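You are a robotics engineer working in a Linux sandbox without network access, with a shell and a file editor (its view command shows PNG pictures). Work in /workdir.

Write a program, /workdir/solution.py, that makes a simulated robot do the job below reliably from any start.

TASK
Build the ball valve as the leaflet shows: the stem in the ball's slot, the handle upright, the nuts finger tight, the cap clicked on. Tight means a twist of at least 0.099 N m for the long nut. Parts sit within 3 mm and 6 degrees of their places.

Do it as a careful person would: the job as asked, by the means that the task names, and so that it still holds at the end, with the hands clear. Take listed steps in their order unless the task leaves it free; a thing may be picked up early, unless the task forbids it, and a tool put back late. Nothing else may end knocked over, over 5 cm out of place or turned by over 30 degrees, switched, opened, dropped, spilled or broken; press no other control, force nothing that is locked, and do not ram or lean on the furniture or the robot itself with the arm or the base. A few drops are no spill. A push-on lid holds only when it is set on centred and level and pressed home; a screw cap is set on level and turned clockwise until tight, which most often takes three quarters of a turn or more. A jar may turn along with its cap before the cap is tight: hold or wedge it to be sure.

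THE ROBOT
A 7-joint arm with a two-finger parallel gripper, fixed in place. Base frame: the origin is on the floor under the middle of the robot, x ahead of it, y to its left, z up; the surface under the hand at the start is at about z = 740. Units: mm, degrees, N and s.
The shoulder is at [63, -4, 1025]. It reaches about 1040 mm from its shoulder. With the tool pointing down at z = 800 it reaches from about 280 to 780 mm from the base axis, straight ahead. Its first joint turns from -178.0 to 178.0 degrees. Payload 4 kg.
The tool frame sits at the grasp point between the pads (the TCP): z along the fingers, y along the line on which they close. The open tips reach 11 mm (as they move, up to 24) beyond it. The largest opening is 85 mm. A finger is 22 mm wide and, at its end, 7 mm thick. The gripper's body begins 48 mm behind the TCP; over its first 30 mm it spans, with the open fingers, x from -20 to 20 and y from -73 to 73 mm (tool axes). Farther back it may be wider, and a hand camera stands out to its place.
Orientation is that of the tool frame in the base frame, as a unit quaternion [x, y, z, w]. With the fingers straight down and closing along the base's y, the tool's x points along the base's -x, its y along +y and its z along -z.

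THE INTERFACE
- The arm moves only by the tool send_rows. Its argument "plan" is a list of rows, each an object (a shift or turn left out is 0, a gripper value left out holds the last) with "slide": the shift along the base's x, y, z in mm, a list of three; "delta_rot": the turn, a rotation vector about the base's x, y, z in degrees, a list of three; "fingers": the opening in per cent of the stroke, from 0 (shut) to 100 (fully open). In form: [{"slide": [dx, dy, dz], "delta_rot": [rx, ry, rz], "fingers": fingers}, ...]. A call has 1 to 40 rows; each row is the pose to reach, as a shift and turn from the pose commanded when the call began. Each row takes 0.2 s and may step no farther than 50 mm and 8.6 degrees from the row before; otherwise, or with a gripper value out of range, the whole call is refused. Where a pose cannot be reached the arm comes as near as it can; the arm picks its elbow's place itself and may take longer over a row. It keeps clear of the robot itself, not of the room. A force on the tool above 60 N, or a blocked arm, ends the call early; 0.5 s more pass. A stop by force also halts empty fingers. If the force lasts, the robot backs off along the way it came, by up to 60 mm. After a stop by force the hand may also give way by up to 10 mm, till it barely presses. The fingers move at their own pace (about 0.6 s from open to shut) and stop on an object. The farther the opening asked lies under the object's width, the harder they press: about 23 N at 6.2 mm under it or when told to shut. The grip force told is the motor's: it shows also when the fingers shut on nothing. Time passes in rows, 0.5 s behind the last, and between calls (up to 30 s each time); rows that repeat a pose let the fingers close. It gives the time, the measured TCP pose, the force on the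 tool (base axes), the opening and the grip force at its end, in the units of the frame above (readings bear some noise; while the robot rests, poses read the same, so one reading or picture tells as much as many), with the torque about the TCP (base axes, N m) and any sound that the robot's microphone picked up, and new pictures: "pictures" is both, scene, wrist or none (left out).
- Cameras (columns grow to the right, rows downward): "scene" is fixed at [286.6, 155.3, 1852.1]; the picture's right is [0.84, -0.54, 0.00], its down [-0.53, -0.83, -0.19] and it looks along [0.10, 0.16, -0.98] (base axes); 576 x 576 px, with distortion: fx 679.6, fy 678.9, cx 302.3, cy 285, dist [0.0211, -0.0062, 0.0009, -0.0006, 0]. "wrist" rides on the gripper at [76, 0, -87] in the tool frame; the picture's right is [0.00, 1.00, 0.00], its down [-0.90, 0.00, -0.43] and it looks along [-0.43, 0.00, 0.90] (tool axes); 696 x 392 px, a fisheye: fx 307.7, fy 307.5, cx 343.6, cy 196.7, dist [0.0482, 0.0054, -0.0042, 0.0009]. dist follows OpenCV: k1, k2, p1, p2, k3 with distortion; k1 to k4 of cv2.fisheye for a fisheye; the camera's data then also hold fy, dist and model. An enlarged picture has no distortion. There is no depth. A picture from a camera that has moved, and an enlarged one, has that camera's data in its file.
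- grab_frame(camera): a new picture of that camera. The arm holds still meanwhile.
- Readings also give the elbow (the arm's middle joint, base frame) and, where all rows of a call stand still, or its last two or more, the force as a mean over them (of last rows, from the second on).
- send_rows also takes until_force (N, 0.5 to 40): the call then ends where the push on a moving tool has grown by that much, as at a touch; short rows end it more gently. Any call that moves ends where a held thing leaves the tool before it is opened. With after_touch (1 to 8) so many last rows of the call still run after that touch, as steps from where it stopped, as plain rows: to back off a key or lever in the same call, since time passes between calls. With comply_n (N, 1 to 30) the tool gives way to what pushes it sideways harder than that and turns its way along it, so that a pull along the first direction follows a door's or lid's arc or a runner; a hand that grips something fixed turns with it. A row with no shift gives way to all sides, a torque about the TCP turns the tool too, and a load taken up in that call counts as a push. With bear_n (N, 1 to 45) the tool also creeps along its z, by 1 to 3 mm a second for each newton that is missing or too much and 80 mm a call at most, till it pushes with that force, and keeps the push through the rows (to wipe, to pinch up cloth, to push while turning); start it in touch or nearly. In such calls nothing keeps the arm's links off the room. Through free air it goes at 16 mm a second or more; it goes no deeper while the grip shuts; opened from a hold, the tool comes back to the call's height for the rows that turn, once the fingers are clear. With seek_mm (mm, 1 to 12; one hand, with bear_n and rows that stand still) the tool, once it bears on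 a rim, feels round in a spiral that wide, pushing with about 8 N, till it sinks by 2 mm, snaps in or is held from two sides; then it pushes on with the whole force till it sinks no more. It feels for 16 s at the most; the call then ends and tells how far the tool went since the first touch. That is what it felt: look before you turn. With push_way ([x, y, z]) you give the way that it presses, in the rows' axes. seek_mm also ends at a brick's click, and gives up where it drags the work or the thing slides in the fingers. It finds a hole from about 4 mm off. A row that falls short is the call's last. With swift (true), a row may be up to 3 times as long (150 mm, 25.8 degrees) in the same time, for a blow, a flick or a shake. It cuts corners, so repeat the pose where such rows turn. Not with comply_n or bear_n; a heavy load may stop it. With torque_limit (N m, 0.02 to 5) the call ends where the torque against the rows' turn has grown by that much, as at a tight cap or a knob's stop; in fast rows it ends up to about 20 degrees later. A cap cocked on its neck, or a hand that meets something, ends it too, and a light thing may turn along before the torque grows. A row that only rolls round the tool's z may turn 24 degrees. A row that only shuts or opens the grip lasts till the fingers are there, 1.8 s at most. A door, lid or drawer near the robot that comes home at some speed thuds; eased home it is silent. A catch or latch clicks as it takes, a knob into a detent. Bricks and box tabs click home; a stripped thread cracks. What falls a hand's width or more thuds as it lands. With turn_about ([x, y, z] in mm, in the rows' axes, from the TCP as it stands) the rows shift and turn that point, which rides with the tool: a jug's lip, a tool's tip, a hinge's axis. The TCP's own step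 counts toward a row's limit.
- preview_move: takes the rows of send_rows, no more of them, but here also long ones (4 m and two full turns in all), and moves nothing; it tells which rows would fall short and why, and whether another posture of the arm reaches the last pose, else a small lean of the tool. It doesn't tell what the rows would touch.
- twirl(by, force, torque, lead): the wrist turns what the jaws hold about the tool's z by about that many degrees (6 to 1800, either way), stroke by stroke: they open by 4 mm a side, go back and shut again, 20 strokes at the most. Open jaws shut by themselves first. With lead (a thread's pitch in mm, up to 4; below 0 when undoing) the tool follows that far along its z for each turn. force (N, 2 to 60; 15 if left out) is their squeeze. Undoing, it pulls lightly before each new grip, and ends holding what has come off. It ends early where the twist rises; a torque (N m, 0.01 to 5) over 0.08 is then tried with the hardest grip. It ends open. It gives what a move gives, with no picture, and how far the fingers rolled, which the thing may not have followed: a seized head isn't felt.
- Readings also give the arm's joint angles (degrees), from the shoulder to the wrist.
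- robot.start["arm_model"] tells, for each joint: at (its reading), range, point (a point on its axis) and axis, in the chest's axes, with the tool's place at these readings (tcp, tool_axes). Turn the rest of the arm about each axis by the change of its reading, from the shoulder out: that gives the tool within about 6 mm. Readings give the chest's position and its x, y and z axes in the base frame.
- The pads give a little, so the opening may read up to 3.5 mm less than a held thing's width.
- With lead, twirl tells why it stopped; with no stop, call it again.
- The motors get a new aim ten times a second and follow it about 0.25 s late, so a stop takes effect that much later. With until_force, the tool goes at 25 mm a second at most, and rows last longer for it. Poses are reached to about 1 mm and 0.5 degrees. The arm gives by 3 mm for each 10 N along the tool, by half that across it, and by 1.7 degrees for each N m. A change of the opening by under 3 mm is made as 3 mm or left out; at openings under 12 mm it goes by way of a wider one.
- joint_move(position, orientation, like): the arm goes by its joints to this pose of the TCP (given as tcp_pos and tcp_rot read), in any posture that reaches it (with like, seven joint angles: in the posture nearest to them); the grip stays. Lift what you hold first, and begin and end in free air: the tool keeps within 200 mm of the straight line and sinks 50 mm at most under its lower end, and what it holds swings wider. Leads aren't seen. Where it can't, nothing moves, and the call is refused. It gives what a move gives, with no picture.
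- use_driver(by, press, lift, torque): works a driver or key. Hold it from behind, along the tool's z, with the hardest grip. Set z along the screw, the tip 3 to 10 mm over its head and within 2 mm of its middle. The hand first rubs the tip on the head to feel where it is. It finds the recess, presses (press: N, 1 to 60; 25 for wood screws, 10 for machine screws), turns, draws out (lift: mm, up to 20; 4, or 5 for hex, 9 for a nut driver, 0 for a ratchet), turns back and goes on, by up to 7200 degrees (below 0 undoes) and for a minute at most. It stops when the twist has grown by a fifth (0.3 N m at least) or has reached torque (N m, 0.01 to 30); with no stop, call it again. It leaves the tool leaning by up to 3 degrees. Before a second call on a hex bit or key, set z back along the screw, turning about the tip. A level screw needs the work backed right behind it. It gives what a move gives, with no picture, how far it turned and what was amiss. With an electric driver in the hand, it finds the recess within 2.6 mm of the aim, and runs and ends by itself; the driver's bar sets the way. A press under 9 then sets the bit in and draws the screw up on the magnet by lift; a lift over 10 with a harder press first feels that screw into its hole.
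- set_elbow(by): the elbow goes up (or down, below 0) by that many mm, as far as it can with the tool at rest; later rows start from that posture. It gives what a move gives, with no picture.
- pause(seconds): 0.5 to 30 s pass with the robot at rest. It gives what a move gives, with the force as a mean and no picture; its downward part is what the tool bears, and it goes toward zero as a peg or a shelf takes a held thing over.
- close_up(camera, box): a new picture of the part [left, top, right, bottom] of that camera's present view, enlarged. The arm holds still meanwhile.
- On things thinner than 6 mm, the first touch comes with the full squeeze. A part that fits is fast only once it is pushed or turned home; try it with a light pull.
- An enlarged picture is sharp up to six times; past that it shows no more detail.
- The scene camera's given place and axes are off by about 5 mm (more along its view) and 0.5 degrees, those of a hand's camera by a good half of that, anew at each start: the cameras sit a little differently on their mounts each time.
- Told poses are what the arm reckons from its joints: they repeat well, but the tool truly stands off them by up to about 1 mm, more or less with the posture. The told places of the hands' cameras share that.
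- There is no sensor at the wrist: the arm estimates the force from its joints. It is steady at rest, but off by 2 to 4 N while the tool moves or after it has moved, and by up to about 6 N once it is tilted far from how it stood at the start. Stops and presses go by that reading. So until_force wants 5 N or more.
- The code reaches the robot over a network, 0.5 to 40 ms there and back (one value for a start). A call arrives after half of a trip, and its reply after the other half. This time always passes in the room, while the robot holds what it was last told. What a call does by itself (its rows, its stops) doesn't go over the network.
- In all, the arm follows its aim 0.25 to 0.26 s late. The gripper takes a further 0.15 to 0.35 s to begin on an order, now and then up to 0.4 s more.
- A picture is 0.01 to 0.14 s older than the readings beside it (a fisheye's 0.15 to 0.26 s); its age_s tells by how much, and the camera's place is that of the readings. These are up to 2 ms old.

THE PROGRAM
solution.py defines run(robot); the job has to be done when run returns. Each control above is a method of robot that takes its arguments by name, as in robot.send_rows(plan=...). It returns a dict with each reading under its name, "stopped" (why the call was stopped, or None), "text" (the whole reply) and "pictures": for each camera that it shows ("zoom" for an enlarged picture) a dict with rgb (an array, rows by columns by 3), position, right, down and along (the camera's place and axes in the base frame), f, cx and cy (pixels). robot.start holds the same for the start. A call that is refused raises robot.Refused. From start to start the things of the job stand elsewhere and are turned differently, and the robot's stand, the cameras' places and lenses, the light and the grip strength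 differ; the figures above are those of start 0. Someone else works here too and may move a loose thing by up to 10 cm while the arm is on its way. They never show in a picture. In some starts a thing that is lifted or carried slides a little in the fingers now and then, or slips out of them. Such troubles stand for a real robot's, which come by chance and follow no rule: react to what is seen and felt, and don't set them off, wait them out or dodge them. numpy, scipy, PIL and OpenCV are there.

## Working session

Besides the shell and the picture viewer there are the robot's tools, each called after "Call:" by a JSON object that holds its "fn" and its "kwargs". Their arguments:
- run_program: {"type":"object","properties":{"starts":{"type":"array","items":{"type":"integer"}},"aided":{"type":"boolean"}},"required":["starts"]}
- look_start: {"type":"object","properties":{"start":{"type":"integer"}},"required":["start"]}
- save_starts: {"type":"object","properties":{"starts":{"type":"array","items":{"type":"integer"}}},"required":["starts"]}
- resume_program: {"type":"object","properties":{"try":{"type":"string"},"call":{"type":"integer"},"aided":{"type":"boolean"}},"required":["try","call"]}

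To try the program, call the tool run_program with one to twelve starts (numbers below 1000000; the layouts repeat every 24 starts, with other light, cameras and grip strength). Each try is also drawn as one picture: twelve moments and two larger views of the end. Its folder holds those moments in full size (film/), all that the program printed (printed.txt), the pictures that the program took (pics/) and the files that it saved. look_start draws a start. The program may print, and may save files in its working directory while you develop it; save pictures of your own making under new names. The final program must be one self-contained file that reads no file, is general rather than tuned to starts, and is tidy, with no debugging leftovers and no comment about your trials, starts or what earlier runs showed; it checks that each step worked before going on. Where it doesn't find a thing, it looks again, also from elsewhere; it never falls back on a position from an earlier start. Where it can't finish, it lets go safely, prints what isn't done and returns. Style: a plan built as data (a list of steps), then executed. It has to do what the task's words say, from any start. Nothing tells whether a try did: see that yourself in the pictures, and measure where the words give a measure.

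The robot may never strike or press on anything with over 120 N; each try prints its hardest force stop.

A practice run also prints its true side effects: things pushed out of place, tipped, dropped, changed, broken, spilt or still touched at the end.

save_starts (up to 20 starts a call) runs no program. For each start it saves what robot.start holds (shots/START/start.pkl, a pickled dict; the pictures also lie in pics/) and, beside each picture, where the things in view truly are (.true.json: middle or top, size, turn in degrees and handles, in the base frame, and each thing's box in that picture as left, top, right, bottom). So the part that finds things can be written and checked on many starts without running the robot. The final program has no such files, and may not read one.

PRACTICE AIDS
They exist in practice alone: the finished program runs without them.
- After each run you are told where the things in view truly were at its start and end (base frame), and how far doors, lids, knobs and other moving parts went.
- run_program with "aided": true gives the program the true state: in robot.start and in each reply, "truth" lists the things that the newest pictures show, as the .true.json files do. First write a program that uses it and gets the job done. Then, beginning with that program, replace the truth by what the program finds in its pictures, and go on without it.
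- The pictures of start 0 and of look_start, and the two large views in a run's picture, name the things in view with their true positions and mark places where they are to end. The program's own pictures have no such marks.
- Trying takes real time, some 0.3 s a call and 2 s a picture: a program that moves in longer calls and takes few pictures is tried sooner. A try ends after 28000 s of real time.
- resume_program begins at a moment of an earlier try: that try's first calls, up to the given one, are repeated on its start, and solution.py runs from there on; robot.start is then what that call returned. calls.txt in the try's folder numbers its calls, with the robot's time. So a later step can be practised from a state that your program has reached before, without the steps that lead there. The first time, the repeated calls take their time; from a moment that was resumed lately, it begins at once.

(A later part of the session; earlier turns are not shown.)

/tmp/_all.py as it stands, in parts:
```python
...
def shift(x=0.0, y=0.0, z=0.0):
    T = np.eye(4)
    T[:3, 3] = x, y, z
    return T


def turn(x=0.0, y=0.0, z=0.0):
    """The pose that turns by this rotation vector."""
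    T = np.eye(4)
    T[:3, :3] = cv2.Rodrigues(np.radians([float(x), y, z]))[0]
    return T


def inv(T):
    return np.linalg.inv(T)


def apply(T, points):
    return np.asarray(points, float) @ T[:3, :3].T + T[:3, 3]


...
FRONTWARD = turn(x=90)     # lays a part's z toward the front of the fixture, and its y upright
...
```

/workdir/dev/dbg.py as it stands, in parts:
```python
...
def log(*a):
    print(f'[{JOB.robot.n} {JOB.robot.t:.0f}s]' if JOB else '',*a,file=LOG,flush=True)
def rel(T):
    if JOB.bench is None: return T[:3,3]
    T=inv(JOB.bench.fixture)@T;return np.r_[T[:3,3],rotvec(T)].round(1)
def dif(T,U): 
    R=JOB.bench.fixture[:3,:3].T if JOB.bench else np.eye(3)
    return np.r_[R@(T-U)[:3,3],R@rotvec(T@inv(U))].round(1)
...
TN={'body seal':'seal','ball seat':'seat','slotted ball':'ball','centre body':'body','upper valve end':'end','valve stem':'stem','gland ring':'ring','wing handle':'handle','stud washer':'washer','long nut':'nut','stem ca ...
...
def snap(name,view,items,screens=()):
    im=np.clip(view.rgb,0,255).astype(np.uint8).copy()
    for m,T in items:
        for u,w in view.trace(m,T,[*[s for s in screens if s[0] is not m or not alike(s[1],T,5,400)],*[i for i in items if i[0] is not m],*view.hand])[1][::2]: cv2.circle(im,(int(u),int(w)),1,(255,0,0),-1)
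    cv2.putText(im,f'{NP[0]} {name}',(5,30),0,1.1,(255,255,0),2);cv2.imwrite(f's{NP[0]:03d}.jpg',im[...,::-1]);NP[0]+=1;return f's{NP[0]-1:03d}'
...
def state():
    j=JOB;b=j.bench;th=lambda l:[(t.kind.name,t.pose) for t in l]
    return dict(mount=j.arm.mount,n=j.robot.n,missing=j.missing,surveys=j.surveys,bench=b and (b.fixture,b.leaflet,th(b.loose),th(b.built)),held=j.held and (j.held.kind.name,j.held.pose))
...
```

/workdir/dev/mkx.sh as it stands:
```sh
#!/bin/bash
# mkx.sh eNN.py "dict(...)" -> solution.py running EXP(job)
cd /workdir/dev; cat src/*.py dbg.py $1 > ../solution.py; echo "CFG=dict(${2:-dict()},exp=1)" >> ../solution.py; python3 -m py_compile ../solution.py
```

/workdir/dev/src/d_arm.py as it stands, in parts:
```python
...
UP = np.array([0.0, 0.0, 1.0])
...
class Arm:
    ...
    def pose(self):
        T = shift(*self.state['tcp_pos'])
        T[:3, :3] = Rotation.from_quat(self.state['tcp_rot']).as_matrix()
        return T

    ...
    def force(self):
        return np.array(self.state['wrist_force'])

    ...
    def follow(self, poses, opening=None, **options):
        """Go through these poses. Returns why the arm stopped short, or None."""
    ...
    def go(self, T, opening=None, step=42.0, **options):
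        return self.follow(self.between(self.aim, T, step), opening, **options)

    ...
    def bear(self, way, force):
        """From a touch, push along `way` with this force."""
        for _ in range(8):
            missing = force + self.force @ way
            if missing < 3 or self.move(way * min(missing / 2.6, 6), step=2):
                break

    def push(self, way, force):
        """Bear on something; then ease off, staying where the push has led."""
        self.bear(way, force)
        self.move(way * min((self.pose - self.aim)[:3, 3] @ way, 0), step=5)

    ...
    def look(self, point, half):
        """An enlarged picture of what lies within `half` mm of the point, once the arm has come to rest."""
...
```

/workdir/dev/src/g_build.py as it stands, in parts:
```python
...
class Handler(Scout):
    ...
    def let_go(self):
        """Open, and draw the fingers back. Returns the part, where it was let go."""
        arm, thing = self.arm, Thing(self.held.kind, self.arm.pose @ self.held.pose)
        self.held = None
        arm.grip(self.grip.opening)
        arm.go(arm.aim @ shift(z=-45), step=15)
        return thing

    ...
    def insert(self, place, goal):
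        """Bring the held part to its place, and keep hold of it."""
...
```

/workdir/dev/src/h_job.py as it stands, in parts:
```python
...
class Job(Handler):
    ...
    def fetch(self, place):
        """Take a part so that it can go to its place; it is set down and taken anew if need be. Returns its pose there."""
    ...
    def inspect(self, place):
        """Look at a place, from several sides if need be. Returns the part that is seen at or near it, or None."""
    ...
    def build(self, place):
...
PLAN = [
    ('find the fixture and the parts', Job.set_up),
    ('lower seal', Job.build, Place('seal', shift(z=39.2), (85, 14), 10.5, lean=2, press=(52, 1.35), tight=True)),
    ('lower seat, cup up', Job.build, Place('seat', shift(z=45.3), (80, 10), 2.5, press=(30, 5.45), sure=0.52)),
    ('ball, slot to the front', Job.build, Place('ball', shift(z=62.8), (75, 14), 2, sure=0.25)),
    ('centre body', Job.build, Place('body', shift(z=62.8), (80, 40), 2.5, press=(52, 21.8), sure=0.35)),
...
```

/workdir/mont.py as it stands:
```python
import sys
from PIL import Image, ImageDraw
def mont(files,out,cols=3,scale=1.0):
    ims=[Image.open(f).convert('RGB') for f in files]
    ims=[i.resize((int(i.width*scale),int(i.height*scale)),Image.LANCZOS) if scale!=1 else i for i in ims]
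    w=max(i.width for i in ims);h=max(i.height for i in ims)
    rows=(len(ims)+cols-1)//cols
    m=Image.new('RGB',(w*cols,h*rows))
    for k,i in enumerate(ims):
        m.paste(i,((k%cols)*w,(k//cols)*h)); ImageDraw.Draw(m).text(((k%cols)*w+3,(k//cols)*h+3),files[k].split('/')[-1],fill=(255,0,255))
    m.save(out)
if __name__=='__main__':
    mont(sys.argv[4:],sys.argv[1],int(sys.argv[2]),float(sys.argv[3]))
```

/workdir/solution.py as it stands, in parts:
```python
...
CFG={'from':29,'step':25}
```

```bash
cd /workdir; cut -c1-190 runs/036_start58/log.txt | tail -n +12 | head -120
```

```text
[1079 2536s]  pick g30.7 0.89 moved [-0.   0.2  0.   0.  -0.  -0. ] op 21.9 carry [-0.73  0.   -0.67] s005
[1083 2546s]  line_up firm 0.8 [ 1.   0.7  0.   0.  -0.   0. ] slid 0.82 [0.6 0.8 0.5 0.  0.1 0.1] onto 0.59 [ 0.3 -1.2 -0.   0. ] op 21.9 s006
[1085 2548s]   guarded end off [0.5 0.  0.1] F [ 0.42 -0.85  0.4 ] part [  0.9 -73.3  62.5]
[1087 2549s]  line_up firm 0.82 [ 0.2 -0.2  0.   0.   0.   0. ] slid 0.83 [ 0.  -0.2  0.2  0.   0.5  0.1] onto 0.75 [ 0.3 -1.3 -0.   0.1] op 21.9 s007
[1089 2553s]   guarded end off [ 0.3 -1.3 -0.1] F [-0.08 -5.02  1.5 ] part [  0.8 -51.4  62.3]
[1095 2565s]  inspect ring True [0.92] coat [0.71 0.96] [ 0.5 -0.  -0.4  0.6 -0.3  0.5] true-est [ 1.68  0.12 -0.17] tilt 90 yaw -179 s008
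[1095 2565s] == 26 handle, upright
[1098 2570s]  spot handle [0.85, 0.14, 0.13, 0.12, 0.0] 1cpu s009
[1101 2573s]  measure handle 0.59 [ 261.2 -100.4   40.6    0.2 -127.1 -127.2] fits [0.63, 0.49, 0.44, 0.63] true-est [0.6  1.04 0.41] tilt 90 yaw -0 0cpu s010
[1101 2573s]  plan_fit w18.4 s3.7 o28.4 pick yaw 0 tilt 0 roll -155 -> [  0.  -60.4  62.1] yaw 0 tilt -0 roll 175 0cpu
[1111 2585s]  pick g30.1 0.6 moved [ 0.  -0.2 -0.   0.   0.  -0. ] op 18.4 carry [-1.31  0.   -0.72] s011
[1114 2589s]  line_up firm 0.67 [ 0.2  0.6  0.   0.  -0.   0. ] slid 0.71 [-0.1  0.8  0.4  0.3  0.2  0.1] onto 0.0 [0. 0. 0. 0.] op 18.4 s012
[1116 2591s]   guarded end off [-0.1  0.4 -0.3] F [-0.14 -0.56 -0.8 ] part [ -0.1 -71.1  61.8]
[1118 2592s]  line_up firm 0.67 [-0.1  0.1 -0.   0.   0.   0. ] slid 0.69 [-0.3  0.1  0.3  0.2  0.5  0. ] onto 0.84 [0.5 1.2 0.  0. ] op 18.4 s013
[1120 2595s]   guarded end off [-0.4 -1.8 -0.6] F [ 0.35 -4.6   1.9 ] part [  0.  -60.3  61.4]
[1125 2603s]  inspect handle True [0.76] coat [0.91 0.95] [ 0.1 -0.  -0.2  2.2  1.5  0.9] true-est [ 0.96  0.23 -0.88] tilt 92 yaw -0 s014
[1125 2603s] == 27 cap, clicked on
[1128 2610s]   push from [  0.3 -81.9  81.7] [(0.1, 5)]
[1137 2619s]  drawn [  0.1 -97.7  82. ]
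[1141 2624s]  spot cap [0.65] 0cpu s015
[1144 2627s]  measure cap 0.52 [ 297.2 -109.1   14.    90.     4.5    4.5] fits [0.78, 0.78, 0.78, 0.78, 0.78, 0.77, 0.78, 0.55, 0.63]  1cpu s016
[1144 2627s]  plan_fit w18.5 s6 o25.5 pick yaw 6 tilt 10 roll -141 -> [  0.  -71.9  62.2] yaw 0 tilt 10 roll 174 0cpu
[1154 2640s]  pick g30.0 0.75 moved [ 0.2 -0.  -0.  -0.  -0.  -0. ] op 18.4 carry [-0.6   0.   -0.45] s017
[1157 2644s]  line_up firm 0.62 [ 1.4  0.7  0.   0.  -0.  -0. ] slid 0.78 [-0.3  0.9  2.1  0.4  0.2 -0.6] onto 0.54 [0. 0. 0. 0.] op 18.4 s018
[1159 2647s]   guarded end off [ 0.3 -0.4 -0.6] F [ 0.64 -0.78  0.6 ] part [  0.4 -77.5  61.6]
[1167 2658s]   push from [  1.1 -88.   81.9] [(4.1, 3), (10.9, 3), (18.1, 2), (23.3, 1), (29.6, 1), (35.2, 1), (41.2, 1), (47.1, 1)]
[1169 2661s] SETBACK the cap did not click
[1171 2668s]   guarded end off [-0.4 -0.2  0.7] F [1.13 0.28 3.3 ] part [  -0.4 -150.2    7.3]
[1173 2670s] == retry 27 cap, clicked on
[1178 2683s]   push from [ -0.3 -82.2  80.1] [(0.6, 5), (0.8, 7)]
[1187 2692s]  drawn [  0.6 -97.8  81. ]
[1191 2699s]  spot cap [0.59] 0cpu s019
[1194 2702s]  measure cap 0.53 [  -1.  -149.6    8.    61.6   80.1   80.1] fits [0.75, 0.75, 0.35, 0.38, 0.74, 0.74, 0.74, 0.58, 0.74]  1cpu s020
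[1194 2702s]  plan_fit w18.5 s6 o28.5 pick yaw 105 tilt 10 roll -73 -> [  0.  -71.9  62.2] yaw 0 tilt 10 roll 174 0cpu
[1206 2721s]  pick g29.8 0.84 moved [ 0.3  0.2  0.  -0.  -0.   0. ] op 18.4 carry [-0.26  0.   -1.22] s021
[1210 2731s]  line_up firm 0.77 [0.5 0.8 0.  0.  0.  0. ] slid 0.79 [ 0.2  0.9  0.3 -0.   0.1 -0.1] onto 0.54 [0. 0. 0. 0.] op 18.4 s022
[1212 2734s]   guarded end off [ 0.6 -0.2 -0.9] F [-0.36 -1.77  1.  ] part [  0.6 -77.   61.3]
[1220 2744s]   push from [  1.3 -85.9  80.7] [(3.4, 4), (11.4, 2), (18.1, 1), (23.3, 1), (29.5, 1), (35.9, 1), (41.4, 2), (47.2, 2)]
[1222 2748s] SETBACK the cap did not click
[1224 2754s]   guarded end off [0.1 0.8 0.6] F [-0.35 -0.07  2.1 ] part [   0.  -149.3    7.1]
[1226 2756s] == retry 27 cap, clicked on
[1230 2763s]   push from [ -0.4 -81.9  80.9] [(0.4, 4), (0.6, 8)]
[1239 2772s]  drawn [  0.1 -98.2  80.7]
[1243 2777s]  spot cap [0.58] 0cpu s023
[1246 2781s]  measure cap 0.52 [   0.  -150.6    8.    75.7  -58.3  -58.3] fits [0.76, 0.76, 0.29, 0.77, 0.73, 0.77, 0.73, 0.53, 0.73]  1cpu s024
[1246 2781s]  plan_fit w18.5 s6 o28.5 pick yaw -75 tilt 10 roll 90 -> [  0.  -71.9  62.2] yaw 0 tilt 10 roll 174 0cpu
[1256 2794s]  pick g30.0 0.79 moved [ 0.1 -0.2 -0.  -0.   0.   0. ] op 18.4 carry [-0.3   0.   -0.47] s025
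[1259 2799s]  line_up firm 0.67 [0.6 0.8 0.  0.  0.  0. ] slid 0.72 [-0.4  0.9  1.2 -0.1  0.2 -0. ] onto 0.35 [-0.  -0.7 -0.  -0. ] op 18.4 s026
[1261 2802s]   guarded end off [-0.3 -1.3 -1.1] F [-0.92 -2.19  1.1 ] part [ -0.3 -78.8  61.1]
[1266 2807s]   push from [  0.5 -87.9  80.7] [(2.9, 6), (3.5, 13), (4.2, 18), (4.8, 21), (5.0, 22)]
[1267 2808s]      [  4.2 -78.4  62.8] [-22.   -2.9   3.3] 18.4
[1268 2809s]      [  4.4 -77.9  63. ] [-22.4  -4.    3.6] 18.4
[1269 2810s]      [  4.4 -77.4  63. ] [-22.   -5.7   3.9] 18.4
[1270 2811s]      [  4.5 -76.5  63.4] [-21.4  -5.    4.7] 18.4
[1271 2812s]      [  5.  -75.8  63.4] [-21.8  -6.3   5.3] 17.7
[1272 2812s]      [  4.7 -74.6  63. ] [-21.1  -7.8   5.1] 17.7
[1273 2813s]      [  4.6 -74.   63. ] [-21.1  -6.8   5. ] 17.7
[1274 2814s]      [  4.7 -73.3  63.1] [-20.7  -8.3   3.8] 17.7
[1275 2815s]      [  4.6 -72.9  62.9] [-21.2  -9.8   4. ] 17.2
[1276 2816s]      [  4.3 -72.4  61.7] [-21.4  -9.2   2.7] 16.3
[1277 2817s]      [  4.3 -72.4  61.7] [-21.5 -10.9   3.7] 16.3
[1278 2818s]      [  4.3 -72.3  61.6] [-21.8 -12.1   4.3] 16.3
[1279 2819s]      [  4.1 -72.2  61.6] [-21.4 -14.4   5.2] 16.3
[1280 2820s]      [  4.1 -72.1  61.5] [-21.6 -16.    5.8] 16.3
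[1281 2821s]      [  4.2 -71.8  61.6] [-21.9 -17.7   6.5] 16.3
[1282 2822s]      [  4.1 -71.7  61.6] [-21.2 -20.1   7.2] 16.3
[1284 2825s] SETBACK the cap did not click
[1286 2832s]   guarded STOP off [-0.2 -1.2 13.1] F [-0.7  1.7  1.9] part [  -0.2 -151.2   19.6]
[1287 2833s]   guarded STOP off [-0.1 -1.3 13.1] F [0.07 1.48 1.1 ] part [  -0.1 -151.3   19.6]
[1289 2836s]   guarded STOP off [ 0.3  0.  13. ] F [-0.56  0.56  1.6 ] part [ -24.8 -150.    19.5]
[1290 2837s]   guarded STOP off [ 0.3  0.2 13. ] F [-0.71  0.99  1.8 ] part [ -24.8 -149.9   19.5]
[1292 2840s] == retry 27 cap, clicked on
[1300 2870s] SETBACK the arm did not get there
[1300 2870s] == retry 27 cap, clicked on
[1304 2879s]   guarded STOP off [ -0.1 -11.4   3.4] F [0.07 0.35 1.3 ]
[1306 2881s]   push from [ -0.1 -92.7  84.4] [(3.3, 2), (3.5, 7)]
[1310 2885s]    ! send_rows stopped in row 3: the held thing left the tool; the commanded pose is now the measured one J 
[1316 2912s] SETBACK the arm did not get there
[1316 2912s] == retry 27 cap, clicked on
[1325 2945s] SETBACK the arm did not get there
[1325 2945s] == retry 27 cap, clicked on
[1334 2980s] SETBACK the arm did not get there
[1334 2980s] == retry 27 cap, clicked on
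[1337 2987s]   guarded STOP off [  1.  -13.3   2.2] F [0.5  1.06 2.2 ]
[1339 2988s]   push from [  1.  -94.6  83.2] [(1.5, 5), (1.8, 7)]
[1344 2994s]   guarded STOP off [ -0.8 -14.2   1.7] F [-0.99 -0.85  4.1 ]
[1345 2995s]   guarded STOP off [ -1.5 -10.2   1.3] F [ 0.43 -0.43  3.3 ]
[1350 3000s] SETBACK the fingers did not get hold of the pin
[1350 3000s] == retry 27 cap, clicked on
[1360 3011s]   push from [  0.1 -81.7  80.9] [(2.5, 1), (4.5, 3), (7.6, 0), (10.1, 0), (13.3, 0), (16.4, 1), (19.0, 1), (22.3, 1)]
[1369 3021s] SETBACK the fingers did not get hold of the pin
[1369 3021s] == retry 27 cap, clicked on
[1379 3032s]   push from [  0.5 -81.8  80.1] [(3.0, 0), (5.9, 0), (9.4, 0), (12.4, 1), (14.7, 1), (17.7, 1), (20.1, 1), (23.3, 0)]
[1388 3042s] SETBACK the fingers did not get hold of the pin
[1388 3042s] == retry 27 cap, clicked on
[1398 3052s]   push from [ -0.3 -80.9  81.4] [(2.5, -1), (6.8, -1), (10.3, 0), (12.9, 0), (16.5, 0), (18.8, 0), (22.6, 0), (24.3, 3)]
[1407 3062s] SETBACK the fingers did not get hold of the pin
[1407 3062s] == retry 27 cap, clicked on
[1417 3073s]   push from [  0.1 -81.5  81.4] [(3.6, 0), (7.1, 0), (10.0, 0), (12.4, 0), (15.9, 0), (19.0, 0), (22.0, 0), (25.0, 1)]
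[1426 3083s] SETBACK the fingers did not get hold of the pin
[1426 3083s] == retry 27 cap, clicked on
[1436 3094s]   push from [ -0.3 -81.6  81.2] [(3.0, 1), (6.2, 0), (9.5, 1), (11.6, 0), (14.5, 0), (17.7, 0), (20.9, 0), (23.7, 1)]
[1445 3104s] SETBACK the fingers did not get hold of the pin
[1445 3104s] == retry 27 cap, clicked on
[1455 3114s]   push from [ -0.4 -81.2  81.6] [(3.3, 0), (5.3, 0), (8.3, 0), (11.5, 0), (14.6, 0), (18.0, 0), (20.5, -1), (24.4, -1)]
[1464 3124s] SETBACK the fingers did not get hold of the pin
[1464 3124s] == retry 27 cap, clicked on
[1474 3135s]   push from [  0.1 -81.4  81.3] [(3.2, 0), (6.2, 1), (8.8, 2), (11.5, 1), (14.4, 1), (16.5, 1), (19.5, 1), (21.5, 1)]
[1483 3145s] SETBACK the fingers did not get hold of the pin
[1483 3145s] == retry 27 cap, clicked on
[1493 3156s]   push from [  0.4 -81.8  81. ] [(3.5, 0), (6.6, 1), (9.5, 0), (12.2, 0), (15.4, 0), (18.7, 0), (21.7, 0), (24.3, 0)]
[1502 3166s] SETBACK the fingers did not get hold of the pin
[1502 3166s] == retry 27 cap, clicked on
[1512 3177s]   push from [  0.9 -81.8  81.1] [(3.0, 0), (6.6, 0), (10.3, 0), (13.2, 0), (16.9, 1), (18.8, 1), (21.4, 2), (24.1, 1)]
[1521 3186s] SETBACK the fingers did not get hold of the pin
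[1521 3186s] == retry 27 cap, clicked on
[1531 3197s]   push from [  0.1 -81.   81.5] [(3.0, 0), (5.9, 1), (8.8, 0), (10.7, 1), (14.3, 1), (16.4, 1), (19.0, 1), (22.6, 1)]
[1540 3207s] SETBACK the fingers did not get hold of the pin
[1540 3207s] == retry 27 cap, clicked on
[1550 3218s]   push from [  0.2 -81.8  81.3] [(3.3, 0), (6.4, 1), (9.4, 0), (12.5, 0), (15.5, 1), (17.9, 0), (20.8, 0), (24.1, 0)]
```

```bash
cd /workdir/dev; cat t25.py; python3 t25.py ../runs/029_start58 ../runs/029_start61 ../runs/029_start55 ../runs/029_start66 2>&1 | cut -c1-220 | head -60
```

```text
from lib import *
import sys
for run in sys.argv[1:]:
    fs=sorted(glob.glob(f'/workdir/runs/{run}/k*.pkl'));D=[pickle.load(open(f,'rb')) for f in fs];F=D[-1]['state']['bench'][0]
    pts=[];
    for d in D[::-1]:
        w=[t['centre'] for t in d['truth'] or [] if t['name']=='stud washer' and norm((t['centre']-F[:3,3])[:2])<45 and t['centre'][2]>830]
        if len(w)==4: pts=w;break
    o=np.mean(pts,0) if len(pts) else F[:3,3]+0;o[2]=740
    print(run,'origin by washers' if len(pts) else 'origin by camera',((o-F[:3,3])@F[:3,:3]).round(1),'yaw',round(heading(F[:3,0])));last={}
    for f,d in zip(fs,D):
        out=''
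        for t in d['truth'] or []:
            p=((t['centre']-o)@F[:3,:3]).round(1)
            if t['name'] in('slotted ball','ball seat','centre body','upper valve end','valve stem') and norm(p[:2])<(50 if 'stem' in t['name'] else 8) and 40<p[2]<99:
                n=t['name'].split()[-1]+('2' if t['name']=='ball seat' and p[2]>60 else '')
                if n=='body': p[1]+=4.3
                if n not in last or norm(last[n]-p)>.1: out+=f' {n}{p.round(1).tolist()}';last[n]=p
        if out and 'inspect' in f: print('  ',d.get('kind'),out)
        elif out: print('   .',out)
../runs/029_start58 origin by washers [0.7 0.7 0.3] yaw -45
   .  seat[-0.3, 0.7, 56.0]
   seat  seat[-0.3, 0.7, 46.0]
   .  ball[0.4, -0.1, 78.0]
   ball  seat[0.4, -0.0, 46.0] ball[0.4, 1.4, 63.0]
   body  body[0.4, 0.0, 64.0]
   stem  stem[1.0, -44.6, 62.0]
   .  seat2[0.4, -0.1, 94.0]
   seat  seat2[0.4, -0.1, 80.0]
   seal  body[-0.3, -0.7, 64.0] stem[0.3, -45.3, 62.0]
   end  body[0.4, 0.0, 64.0] end[0.4, -0.1, 96.0]
   ring  stem[1.0, -46.0, 62.0]
   ring  stem[1.0, -43.2, 62.0]
   handle  stem[0.3, -43.9, 62.0]
   cap  seat2[-0.3, 0.6, 80.0]
../runs/029_start61 origin by washers [-0.5  0.3  0.6] yaw -90
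   .  seat[-0.5, -0.0, 56.0]
   seat  seat[-0.5, 1.0, 46.0]
   .  ball[-0.5, 1.0, 75.0]
   ball  ball[-0.5, 1.0, 63.0]
   body  body[0.5, -0.7, 64.0]
   stem  body[0.5, 0.3, 64.0] stem[-0.4, -45.0, 62.0]
   .  seat2[0.5, -0.0, 95.0]
   seat  seat2[-0.5, 1.0, 80.0]
   seal  seat2[-0.5, 2.0, 80.0] ball[-0.5, 2.0, 63.0] stem[0.6, -45.0, 62.0]
   end  seat2[0.5, 1.0, 80.0] ball[-0.5, 1.0, 63.0] end[-0.5, 1.0, 96.0] stem[0.6, -44.0, 62.0]
   nut  stem[0.6, -45.0, 62.0]
   ring  stem[0.6, -43.0, 62.0]
   cap  seat2[-0.5, 1.0, 80.0] ball[-0.5, 2.0, 63.0]
../runs/029_start55 origin by camera [ 0.  -0.  -0.7] yaw -45
   .  seat[-0.1, 1.3, 56.0]
   seat  seat[-0.1, 1.3, 46.0]
   .  ball[-0.1, 1.4, 75.0]
   ball  ball[-0.1, 1.4, 63.0]
   body  body[-0.1, 0.0, 64.0]
   stem  ball[-0.8, 2.1, 63.0] body[-0.8, 0.7, 64.0] stem[-0.8, -44.6, 62.0]
../runs/029_start66 origin by washers [ 0.8  0.8 -0. ] yaw -135
   .  seat[0.5, -1.0, 56.0]
   seat  seat[0.5, 0.5, 46.0]
   .  ball[-1.0, 0.4, 76.0]
   ball  seat[-0.2, -0.2, 46.0] ball[-1.0, 0.4, 63.0]
   body  body[0.5, 0.5, 64.0]
   stem  body[-0.3, -0.2, 64.0] stem[-0.2, -45.5, 61.9]
   .  seat2[1.1, -0.3, 95.0]
   seat  seat2[0.4, 0.4, 80.0]
   end  end[-1.0, 0.4, 96.0]
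```

```bash
cd /workdir/dev; cat > e21.py <<'EOF'


def EXP(job):
    arm=job.arm;F=job.bench.fixture;X,Y=F[:3,0],F[:3,1];b=job.bench;R=F[:3,:3]
    P={p[2].kind:p[2] for p in PLAN if len(p)>2}
    def say(n): log(n,'cap',rel(arm.pose@job.held.pose)[:3],'lag',dif(arm.pose,arm.aim),'F',(arm.force@R).round(1),'M',np.array(arm.state['torque'])@R,arm.opening,arm.heard)
    def truth(n):
        v=arm.look(apply(F,[0,-62,66]),30);out={}
        for k in (0,1):
            for t in job.robot.truth or []:
                if TN.get(t['name']) in('stem','ring','handle','cap'): out[TN[t['name']]]=round(float(apply(inv(F),t['centre'])[1]),1)
            if not k: job.robot.grab_frame(camera='scene')
        log('  TRUE',n,out,snap(n,v,[]))
    if CFG['step']==25:
        job.build(P['ring']);job.build(P['handle'])
    p=P['cap']._replace(goal=shift(0,-71.9,61.9)@FRONTWARD,short=2.5,past=2.5,stops=(13,))
    goal=job.fetch(p);arm.heard='';job.insert(p,goal);say('in');arm.push(Y,14);say('pushed');truth('in')
    home=arm.aim
    for axis,th,S in CFG['cycles']:
        if 'snap' in arm.heard: break
        log('CYCLE',axis,th,S)
        A=shift(*-Y*1)@home;pin=apply(A@job.held.pose,[0,0,-4])
        def about(a): return shift(*pin)@turn(*{'z':UP,'x':X}[axis]*a)@shift(*-pin)@A
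        arm.go(A)
        for a in np.linspace(0,th,5)[1:] if th else (): arm.follow([about(a)]*2);say(f'turn {a}')
        arm.follow([shift(*-Y*3)@about(th)]*2);say('pulled')
        B=shift(*-Y*3)@A;arm.follow([shift(*-Y*3)@about(th/2),B,B]);say('back');truth('pulled')
        arm.bear(X,S)
        for i in range(12):
            arm.follow([shift(*Y*1.5)@arm.aim]*2)
            if 'snap' in arm.heard or arm.force@Y<-20: break
        say('end');arm.go(home,step=8);say('neutral');truth('after')
    job.let_go();job.inspect(P['cap']);job.inspect(P['handle']);job.inspect(P['ring'])
EOF
./mkx.sh e21.py "{'from':29,'step':25,'cycles':[('z',0,24),('z',12,24),('z',-16,24),('x',-16,24),('z',16,30)]}"
```

```text
(no output)
```

Call:
{"fn": "resume_program", "kwargs": {"try": "029_start58", "call": 1043, "aided": true}}

```text
start 58: the program ran to its end; ended at 2831 s after 299 calls; force stops 0; side effects: none; picture: runs/037_start58/film.png
truly, at the start (base frame, mm): body seal middle [353.0, 602.0, 755.0], turned -45.0 degrees; body seal middle [294.0, 655.0, 755.0], turned -46.0 degrees; ball seat middle [231.0, 707.0, 746.0], turned -53.0 degrees; ball seat middle [227.0, 560.0, 745.0], turned -57.0 degrees; slotted ball middle [275.0, 364.0, 756.0], turned -72.0 degrees; centre body middle [294.0, 491.0, 763.0], turned -127.0 degrees; upper valve end middle [88.0, 606.0, 755.0], turned -51.0 degrees; stud washer middle [578.0, 319.0, 747.0], turned -30.0 degrees; stud washer middle [617.0, 296.0, 747.0], turned -47.0 degrees; stud washer middle [656.0, 251.0, 747.0], turned -65.0 degrees; stud washer middle [700.0, 262.0, 755.0], turned -45.0 degrees; valve stem middle [472.0, 250.0, 752.0], turned -45.0 degrees; gland ring middle [512.0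, 216.0, 757.0], turned -45.0 degrees; wing handle middle [549.0, 180.0, 781.0], turned -45.0 degrees; long nut middle [440.0, 123.0, 746.0], turned -100.0 degrees; long nut middle [331.0, 320.0, 746.0], turned 62.0 degrees
truly, at the end (base frame, mm): body seal middle [435.0, 436.0, 779.0], turned -48.0 degrees; ball seat middle [435.0, 435.0, 820.0], turned -93.0 degrees; slotted ball middle [435.0, 434.0, 803.0], turned -48.0 degrees; centre body middle [431.0, 432.0, 804.0], turned -46.0 degrees; upper valve end middle [435.0, 435.0, 836.0], turned -45.0 degrees; stud washer middle [435.0, 476.0, 838.0], turned 47.0 degrees; stud washer middle [434.0, 394.0, 838.0], turned 74.0 degrees; stud washer middle [394.0, 435.0, 838.0], turned 2.0 degrees; stud washer middle [476.0, 435.0, 838.0], turned 56.0 degrees; valve stem middle [402.0, 403.0, 802.0], turned -47.0 degrees; gland ring middle [397.0, 398.0, 802.0], turned 134.0 degrees; wing handle middle [348.0, 417.0, 744.0], turned 47.0 degrees; long nut middle [435.0, 476.0, 851.0], turned -60.0 degrees; long nut middle [435.0, 394.0, 851.0], turned 6.0 degrees; long nut middle [476.0, 435.0, 851.0], turned 141.0 degrees; long nut middle [394.0, 435.0, 851.0], turned -60.0 degrees
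```

```bash
cd /workdir; grep -A200 "spot cap" runs/037_start58/log.txt | cut -c1-190 | head -130
```

```text
[1128 2604s]  spot cap [0.64, 0.1, 0.1] 0cpu s015
[1131 2608s]  measure cap 0.58 [ 297.2 -108.6   14.    90.     4.6    4.6] fits [0.77, 0.77, 0.77, 0.76, 0.77, 0.77, 0.76, 0.61, 0.71]  1cpu s016
[1131 2608s]  plan_fit w18.5 s6 o25.5 pick yaw 6 tilt 10 roll -141 -> [  0.  -71.9  61.9] yaw 0 tilt 10 roll 174 0cpu
[1141 2624s]  pick g29.5 0.74 moved [ 0.3 -0.5 -0.  -0.   0.  -0. ] op 18.4 carry [-0.12  0.   -0.71] s017
[1144 2628s]  line_up firm 0.78 [ 0.5 -0.   0.   0.  -0.  -0. ] slid 0.8 [-0.4  0.   1.2  0.   0.2 -0.2] onto 0.67 [ 1.  -0.3 -0.   0. ] op 18.4 s018
[1146 2631s]   guarded end off [-0.  -1.6 -0.4] F [-0.71 -3.68  0.7 ] part [  1.  -72.1  61.5]
[1146 2631s] in cap [  1.  -72.1  61.5] lag [-0.  -1.6 -0.4 -0.1 -0.3  0. ] F [-0.7 -3.7  0.7] M [ 0.1  -0.04 -0.18] 18.4 
[1148 2633s]   push from [  1.4 -81.3  80.8] [(0.3, 10), (0.4, 12)]
[1149 2634s] pushed cap [  1.3 -72.1  62. ] lag [ 0.2 -0.4  0.1  0.1 -0.3 -0.1] F [-1.1 -1.9 -0. ] M [ 0.18 -0.11 -0.14] 18.4 
[1152 2635s]   TRUE in {'stem': -43.2, 'ring': -51.0, 'handle': -59.5} s019
[1152 2635s] CYCLE z 0 24
[1154 2636s]      [  1.2 -76.3  61.6] [-0.1  0.3  0. ] 18.4
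[1154 2636s] pulled cap [  1.2 -76.3  61.6] lag [ 0.1 -0.6 -0.3  0.1 -0.3 -0.1] F [-0.1  0.3  0. ] M [-0.04  0.07 -0.15] 18.4 
[1155 2638s] back cap [  1.2 -76.2  61.5] lag [ 0.1 -0.5 -0.4 -0.  -0.3 -0.1] F [-0.1  0.2  0. ] M [-0.04  0.06 -0.15] 18.4 
[1158 2639s]   TRUE pulled {'stem': -43.2, 'ring': -51.0, 'handle': -59.5} s020
[1162 2643s]   push from [  1.5 -85.4  80.8] [(2.2, 7), (2.9, 13), (3.6, 18), (4.0, 21)]
[1163 2644s]      [  4.7 -76.1  62.9] [-20.6  -2.5   2.4] 18.4
[1164 2645s]      [  4.6 -75.3  62.9] [-20.   -4.1   2.6] 18.4
[1165 2646s]      [  4.8 -74.1  62.9] [-20.   -5.4   3. ] 18.4
[1166 2647s]      [  4.5 -73.2  62.9] [-20.1  -5.1   2.7] 18.4
[1167 2648s]      [  4.5 -72.2  63.1] [-19.9  -5.8   2.9] 18.4
[1168 2649s]      [  4.4 -71.8  63.1] [-20.3  -7.8   4. ] 18.4
[1169 2650s]      [  4.4 -71.7  63.1] [-19.9 -10.4   4.9] 18.4
[1170 2651s]      [  4.4 -71.7  62.9] [-19.4 -14.4   6.4] 18.4
[1171 2652s]      [  4.5 -71.6  62.6] [-19.8 -16.    7.2] 18.4
[1172 2653s]      [  4.4 -71.4  62.5] [-19.  -18.3   8. ] 18.4
[1173 2654s]      [  4.3 -70.2  62.3] [-19.3 -18.5   7.6] 18.4
[1174 2654s]      [  4.  -68.7  61.7] [-19.3 -19.2   6.7] 18.4
[1174 2654s] end cap [  4.  -68.7  61.7] lag [-15.1 -10.5  -0.   -1.5   1.1   1.2] F [-19.3 -19.2   6.7] M [-0.14  0.41  0.06] 18.4 
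[1175 2656s] neutral cap [  1.8 -71.2  61.6] lag [ 0.7  0.6 -0.3 -0.  -0.2  0. ] F [-0.5  0.2  0.4] M [-0.09 -0.13 -0.2 ] 18.4 
[1178 2657s]   TRUE after {'stem': -43.2, 'ring': -51.0, 'handle': -60.2} s021
[1178 2657s] CYCLE z 12 24
[1180 2658s]      [  1.6 -71.8  62.1] [-0.8 -0.3 -0.1] 18.4
[1180 2658s] turn 3.0 cap [  1.6 -71.8  62.1] lag [ 0.3  1.   0.2 -0.1 -0.3  0. ] F [-0.8 -0.3 -0.1] M [ 0.02 -0.06 -0.12] 18.4 
[1181 2659s]      [  1.2 -72.   61.6] [ 0.4 -0.   0.3] 18.4
[1181 2659s] turn 6.0 cap [  1.2 -72.   61.6] lag [-0.4  0.7 -0.3 -0.1 -0.3 -0.2] F [ 0.4 -0.   0.3] M [-0.06 -0.03 -0.23] 18.4 
[1182 2660s]      [  1.9 -72.5  61.4] [-0.6 -0.2  0.5] 18.4
[1182 2660s] turn 9.0 cap [  1.9 -72.5  61.4] lag [ 0.2  0.2 -0.4 -0.2 -0.4  0.2] F [-0.6 -0.2  0.5] M [-0.07 -0.08 -0.1 ] 18.4 
[1183 2661s]      [  2.1 -71.7  61.5] [-0.5 -1.3  0.8] 18.4
[1183 2661s] turn 12.0 cap [  2.1 -71.7  61.5] lag [ 0.2  1.  -0.4 -0.1 -0.4 -0. ] F [-0.5 -1.3  0.8] M [ 0.08 -0.11 -0.29] 18.4 
[1184 2662s]      [  2.4 -74.9  61.6] [-1.   0.1  1. ] 18.4
[1184 2662s] pulled cap [  2.4 -74.9  61.6] lag [ 0.4  0.8 -0.3 -0.1 -0.4 -0. ] F [-1.   0.1  1. ] M [-0.21 -0.11 -0.32] 18.4 
[1185 2663s] back cap [  1.4 -74.9  61.6] lag [ 0.4  0.8 -0.3 -0.1 -0.2  0.3] F [ 0.6 -0.2  1.5] M [-0.05  0.18 -0.23] 18.4 
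[1188 2664s]   TRUE pulled {'stem': -42.5, 'ring': -51.0, 'handle': -59.5} s022
[1196 2675s]   push from [  1.8 -84.1  81.1] [(5.5, 2), (11.5, 2), (17.5, 2), (23.5, 1), (29.2, 1), (34.8, 0), (40.7, 1), (46.9, 1)]
[1197 2676s]      [ 48.8 -73.7  62.3] [-0.8 -1.   0.7] 18.4
[1198 2677s]      [ 48.3 -72.3  61.7] [-0.8 -1.3  0.5] 18.4
[1199 2678s]      [ 49.  -70.8  62.1] [-1.1 -1.3  0.4] 18.4
[1200 2678s]      [ 49.1 -68.5  61.9] [-1.1 -1.6  0.6] 18.4
[1201 2679s]      [ 48.3 -67.6  61.8] [-0.8 -1.1  0.6] 18.4
[1202 2680s]      [ 48.9 -66.   62.2] [-0.7 -1.   0.5] 18.4
[1203 2681s]      [ 48.4 -64.8  61.9] [-0.7 -1.1  0.4] 18.4
[1204 2682s]      [ 49.1 -63.3  62.1] [-0.8 -1.3 -0. ] 18.4
[1205 2683s]      [ 48.9 -61.6  61.9] [-0.8 -0.6 -0.3] 18.4
[1206 2684s]      [ 48.5 -59.   62.1] [-0.2 -0.2 -0.2] 18.4
[1207 2685s]      [ 48.4 -57.8  61.7] [-0.  -1.1 -0.1] 18.4
[1208 2686s]      [ 48.9 -56.3  62.1] [-0.1 -1.8 -0.2] 18.4
[1208 2686s] end cap [ 48.9 -56.3  62.1] lag [-0.1  1.4  0.2 -0.1 -0.2  0.3] F [-0.1 -1.8 -0.2] M [ 0.21 -0.1  -0.1 ] 18.4 
[1209 2688s] neutral cap [ 27.7 -67.1  63.9] lag [25.7  4.4  1.9  0.6 -1.8 -2.5] F [34.4  3.1  4.3] M [-0.28 -0.35 -0.53] 18.4 
[1212 2689s]   TRUE after {'stem': -43.9, 'ring': -51.0, 'handle': -63.0} s023
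[1212 2689s] CYCLE z -16 24
[1214 2691s]      [ 27.2 -69.5  64.2] [33.   1.1  5.3] 18.4
[1214 2691s] turn -4.0 cap [ 27.2 -69.5  64.2] lag [25.5  3.   2.2  0.5 -1.9 -2.1] F [33.   1.1  5.3] M [-0.14 -0.32 -0.62] 18.4 
[1215 2692s]      [ 26.5 -71.   64.3] [33.4 -1.5  4.7] 18.4
[1215 2692s] turn -8.0 cap [ 26.5 -71.   64.3] lag [25.1  1.6  2.3  0.3 -2.1 -2.3] F [33.4 -1.5  4.7] M [-0.23 -0.37 -0.64] 18.4 
[1216 2692s]      [ 26.1 -72.7  64.4] [33.  -3.7  5.3] 18.4
[1216 2692s] turn -12.0 cap [ 26.1 -72.7  64.4] lag [25.  -0.   2.4  0.2 -1.7 -2.1] F [33.  -3.7  5.3] M [-0.13 -0.24 -0.53] 18.4 
[1217 2693s]      [ 25.4 -74.1  64.5] [32.9 -7.8  6.1] 18.4
[1217 2693s] turn -16.0 cap [ 25.4 -74.1  64.5] lag [24.7 -1.3  2.6 -0.2 -1.7 -1.9] F [32.9 -7.8  6.1] M [-0.02 -0.16 -0.35] 18.4 
[1218 2694s]      [ 25.  -74.3  64.6] [32.5 -4.6  6.5] 18.4
[1218 2694s] pulled cap [ 25.  -74.3  64.6] lag [24.2  1.4  2.7  0.  -1.7 -1.9] F [32.5 -4.6  6.5] M [ 0.04 -0.17 -0.42] 18.4 
[1219 2695s] back cap [ 25.1 -69.1  64.7] lag [23.2  6.4  2.7  0.6 -1.8 -2.3] F [29.6  4.5  5. ] M [-0.   -0.4  -0.52] 18.4 
[1222 2696s]   TRUE pulled {'stem': -43.2, 'ring': -51.0, 'handle': -67.9} s024
[1230 2707s]   push from [ 12.5 -80.4  91.9] [(0.6, -9), (2.7, -3), (8.6, -2), (12.6, 1), (18.0, 2), (24.0, 2), (29.5, 2), (35.9, 2)]
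[1231 2708s]      [ 48.6 -72.9  62. ] [-1.6 -1.1  0.5] 18.4
[1232 2709s]      [ 48.  -71.9  61.6] [-1.2 -1.1  0.5] 18.4
[1233 2710s]      [ 48.5 -70.4  62. ] [-1.3 -0.6  0.8] 18.4
[1234 2711s]      [ 48.4 -68.   61.9] [-0.8 -1.1  0.9] 18.4
[1235 2712s]      [ 47.7 -66.9  61.7] [-0.4 -1.   0.7] 18.4
[1236 2713s]      [ 48.8 -65.1  61.6] [-0.8 -1.2  1.2] 18.4
[1237 2714s]      [ 48.1 -64.1  61.6] [-0.2 -0.9  1.1] 18.4
[1238 2714s]      [ 48.2 -61.5  61.8] [-0.  -1.4  0.7] 18.4
[1239 2715s]      [ 48.6 -60.8  61.7] [-0.5 -0.9  1. ] 18.4
[1240 2716s]      [ 48.1 -59.5  61.5] [-0.3 -0.7  0.8] 18.4
[1241 2717s]      [ 48.  -57.4  61.4] [-0.6 -0.8  0.5] 18.4
[1242 2718s]      [ 48.4 -55.8  61.8] [-0.9 -0.9  0.5] 18.4
[1242 2718s] end cap [ 48.4 -55.8  61.8] lag [-0.6  2.  -0.  -0.2 -0.1  0. ] F [-0.9 -0.9  0.5] M [ 0.08 -0.24 -0.27] 18.4 
[1243 2720s] neutral cap [ 16.3 -65.7  63.9] lag [14.5  5.8  2.   0.4 -1.5 -1.5] F [19.   3.8  2.3] M [ 0.06 -0.35 -0.4 ] 18.4 
[1246 2721s]   TRUE after {'stem': -43.9, 'ring': -51.7, 'handle': -73.5} s025
[1246 2721s] CYCLE x -16 24
[1248 2723s]      [ 14.2 -69.9  64.2] [17.8  0.2  4.1] 18.4
[1248 2723s] turn -4.0 cap [ 14.2 -69.9  64.2] lag [12.7  2.8  2.   0.2 -1.2 -1.1] F [17.8  0.2  4.1] M [-0.13 -0.28 -0.39] 18.4 
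[1249 2724s]      [  6.7 -69.6  67.4] [ 9.8 -0.2  9.1] 18.4
[1249 2724s] turn -8.0 cap [  6.7 -69.6  67.4] lag [ 5.3  3.   4.9  0.3 -1.  -0.6] F [ 9.8 -0.2  9.1] M [-0.04 -0.08 -0.1 ] 18.4 
[1250 2725s]      [  6.6 -69.3  67.3] [ 9.8 -0.9  8. ] 18.4
[1250 2725s] turn -12.0 cap [  6.6 -69.3  67.3] lag [ 5.3  3.3  4.6  0.3 -0.7 -0.6] F [ 9.8 -0.9  8. ] M [ 0.03 -0.07 -0.33] 18.4 
[1251 2726s]      [  6.6 -69.1  67.8] [ 9.8 -1.7  8.3] 18.4
[1251 2726s] turn -16.0 cap [  6.6 -69.1  67.8] lag [ 5.4  3.4  4.8  0.2 -0.5 -0.6] F [ 9.8 -1.7  8.3] M [ 0.16 -0.13 -0.16] 18.4 
[1252 2726s]      [  6.7 -70.1  67.7] [9.5 1.4 7.7] 18.4
[1252 2726s] pulled cap [  6.7 -70.1  67.7] lag [ 5.5  5.3  4.7  0.4 -0.6 -0.5] F [9.5 1.4 7.7] M [ 0.21 -0.11 -0.17] 18.4 
[1253 2728s] back cap [  6.5 -71.5  66.8] lag [ 5.3  4.   4.8  0.6 -0.5 -0.6] F [ 9.5  2.  10.1] M [-0.08  0.04 -0.25] 18.4 
[1256 2729s]   TRUE pulled {'stem': -44.6, 'ring': -52.4, 'handle': -73.5} s026
[1264 2739s]   push from [  6.7 -81.1  86. ] [(1.0, -3), (2.4, 3), (11.0, -1), (17.8, 1), (23.8, 1), (29.2, 1), (35.2, 1), (41.8, 1)]
[1265 2740s]      [ 47.5 -72.8  61.4] [-0.8  1.1  1.5] 18.4
[1266 2741s]      [ 47.5 -70.5  61.3] [-0.1  0.1  0.7] 18.4
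[1267 2742s]      [ 47.9 -68.9  61.9] [-0.4 -0.6  0.2] 18.4
[1268 2743s]      [ 47.2 -67.8  61.7] [-0.7 -0.1  0. ] 18.4
[1269 2744s]      [ 47.6 -66.1  62.1] [-0.6 -0.8  0.3] 18.4
[1270 2745s]      [ 47.2 -65.1  61.9] [-0.5 -0.6  0.3] 18.4
[1271 2746s]      [ 47.9 -63.1  62.1] [-0.7 -1.   0.4] 18.4
[1272 2747s]      [ 47.5 -62.   61.9] [-0.6 -1.2  0.3] 18.4
[1273 2748s]      [ 48.  -59.6  62.3] [-0.6 -1.2  0.3] 18.4
[1274 2748s]      [ 47.5 -58.4  61.8] [-0.5 -0.9  0.6] 18.4
[1275 2749s]      [ 47.6 -56.3  61.8] [-0.4 -0.7  0.5] 18.4
[1276 2750s]      [ 48.  -55.3  61.9] [-0.7 -0.8  0.5] 18.4
[1276 2750s] end cap [ 48.  -55.3  61.9] lag [-0.9  2.4 -0.  -0.1 -0.1  0.1] F [-0.7 -0.8  0.5] M [ 0.02 -0.15 -0.22] 18.4 
[1277 2752s] neutral cap [ 16.1 -65.9  64.7] lag [14.5  5.6  2.7  0.5 -1.4 -1.5] F [20.2  2.2  2.7] M [ 0.01 -0.32 -0.37] 18.4 
[1280 2753s]   TRUE after {'stem': -43.9, 'ring': -51.0, 'handle': -73.5} s027
[1280 2753s] CYCLE z 16 30
[1282 2755s]      [ 15.7 -65.4  64.6] [18.   6.9  0.7] 18.4
[1282 2755s] turn 4.0 cap [ 15.7 -65.4  64.6] lag [13.8  7.1  2.6  0.6 -1.4 -1.6] F [18.   6.9  0.7] M [-0.03 -0.48 -0.56] 18.4 
[1283 2756s]      [ 15.6 -64.9  64.5] [17.8  5.4  2. ] 18.4
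[1283 2756s] turn 8.0 cap [ 15.6 -64.9  64.5] lag [13.3  7.5  2.5  0.8 -1.7 -1.6] F [17.8  5.4  2. ] M [-0.02 -0.55 -0.53] 18.4 
[1284 2757s]      [ 13.6 -68.   64.3] [15.2  0.3  3.4] 18.4
[1284 2757s] turn 12.0 cap [ 13.6 -68.   64.3] lag [11.3  4.4  2.4  0.5 -1.  -1.1] F [15.2  0.3  3.4] M [ 0.04 -0.25 -0.35] 18.4 
[1285 2758s]      [  7.3 -68.2  67.6] [ 9.4 -1.8 11.3] 18.4
[1285 2758s] turn 16.0 cap [  7.3 -68.2  67.6] lag [ 5.   4.1  5.7  0.5 -0.5 -0.8] F [ 9.4 -1.8 11.3] M [-0.03  0.   -0.22] 18.4 
[1286 2759s]      [  7.4 -68.7  67.4] [ 8.5  1.5 10.8] 18.4
[1286 2759s] pulled cap [  7.4 -68.7  67.4] lag [ 5.   6.5  5.4  0.9 -0.6 -0.8] F [ 8.5  1.5 10.8] M [-0.    0.01 -0.23] 18.4 
[1287 2760s] back cap [  6.2 -71.2  67.2] lag [ 4.9  4.3  5.2  0.5 -0.7 -0.4] F [9.6 1.2 9.7] M [-0.06  0.06 -0.25] 18.4 
```

```bash
cd /workdir; grep -h "heard" runs/029_start*/log.txt | sed 's/.*heard/heard/' | cut -c1-40 | sort | uniq -c | head; grep -h -B3 "heard: snap" runs/029_start58/log.txt | cut -c1-150 | head -20; python3 mont.py /tmp/a.png 3 0.6 runs/037_start58/s019.jpg runs/037_start58/s020.jpg runs/037_start58/s022.jpg
```

```text
      1 heard: thud / stopped in row 7: the held
```

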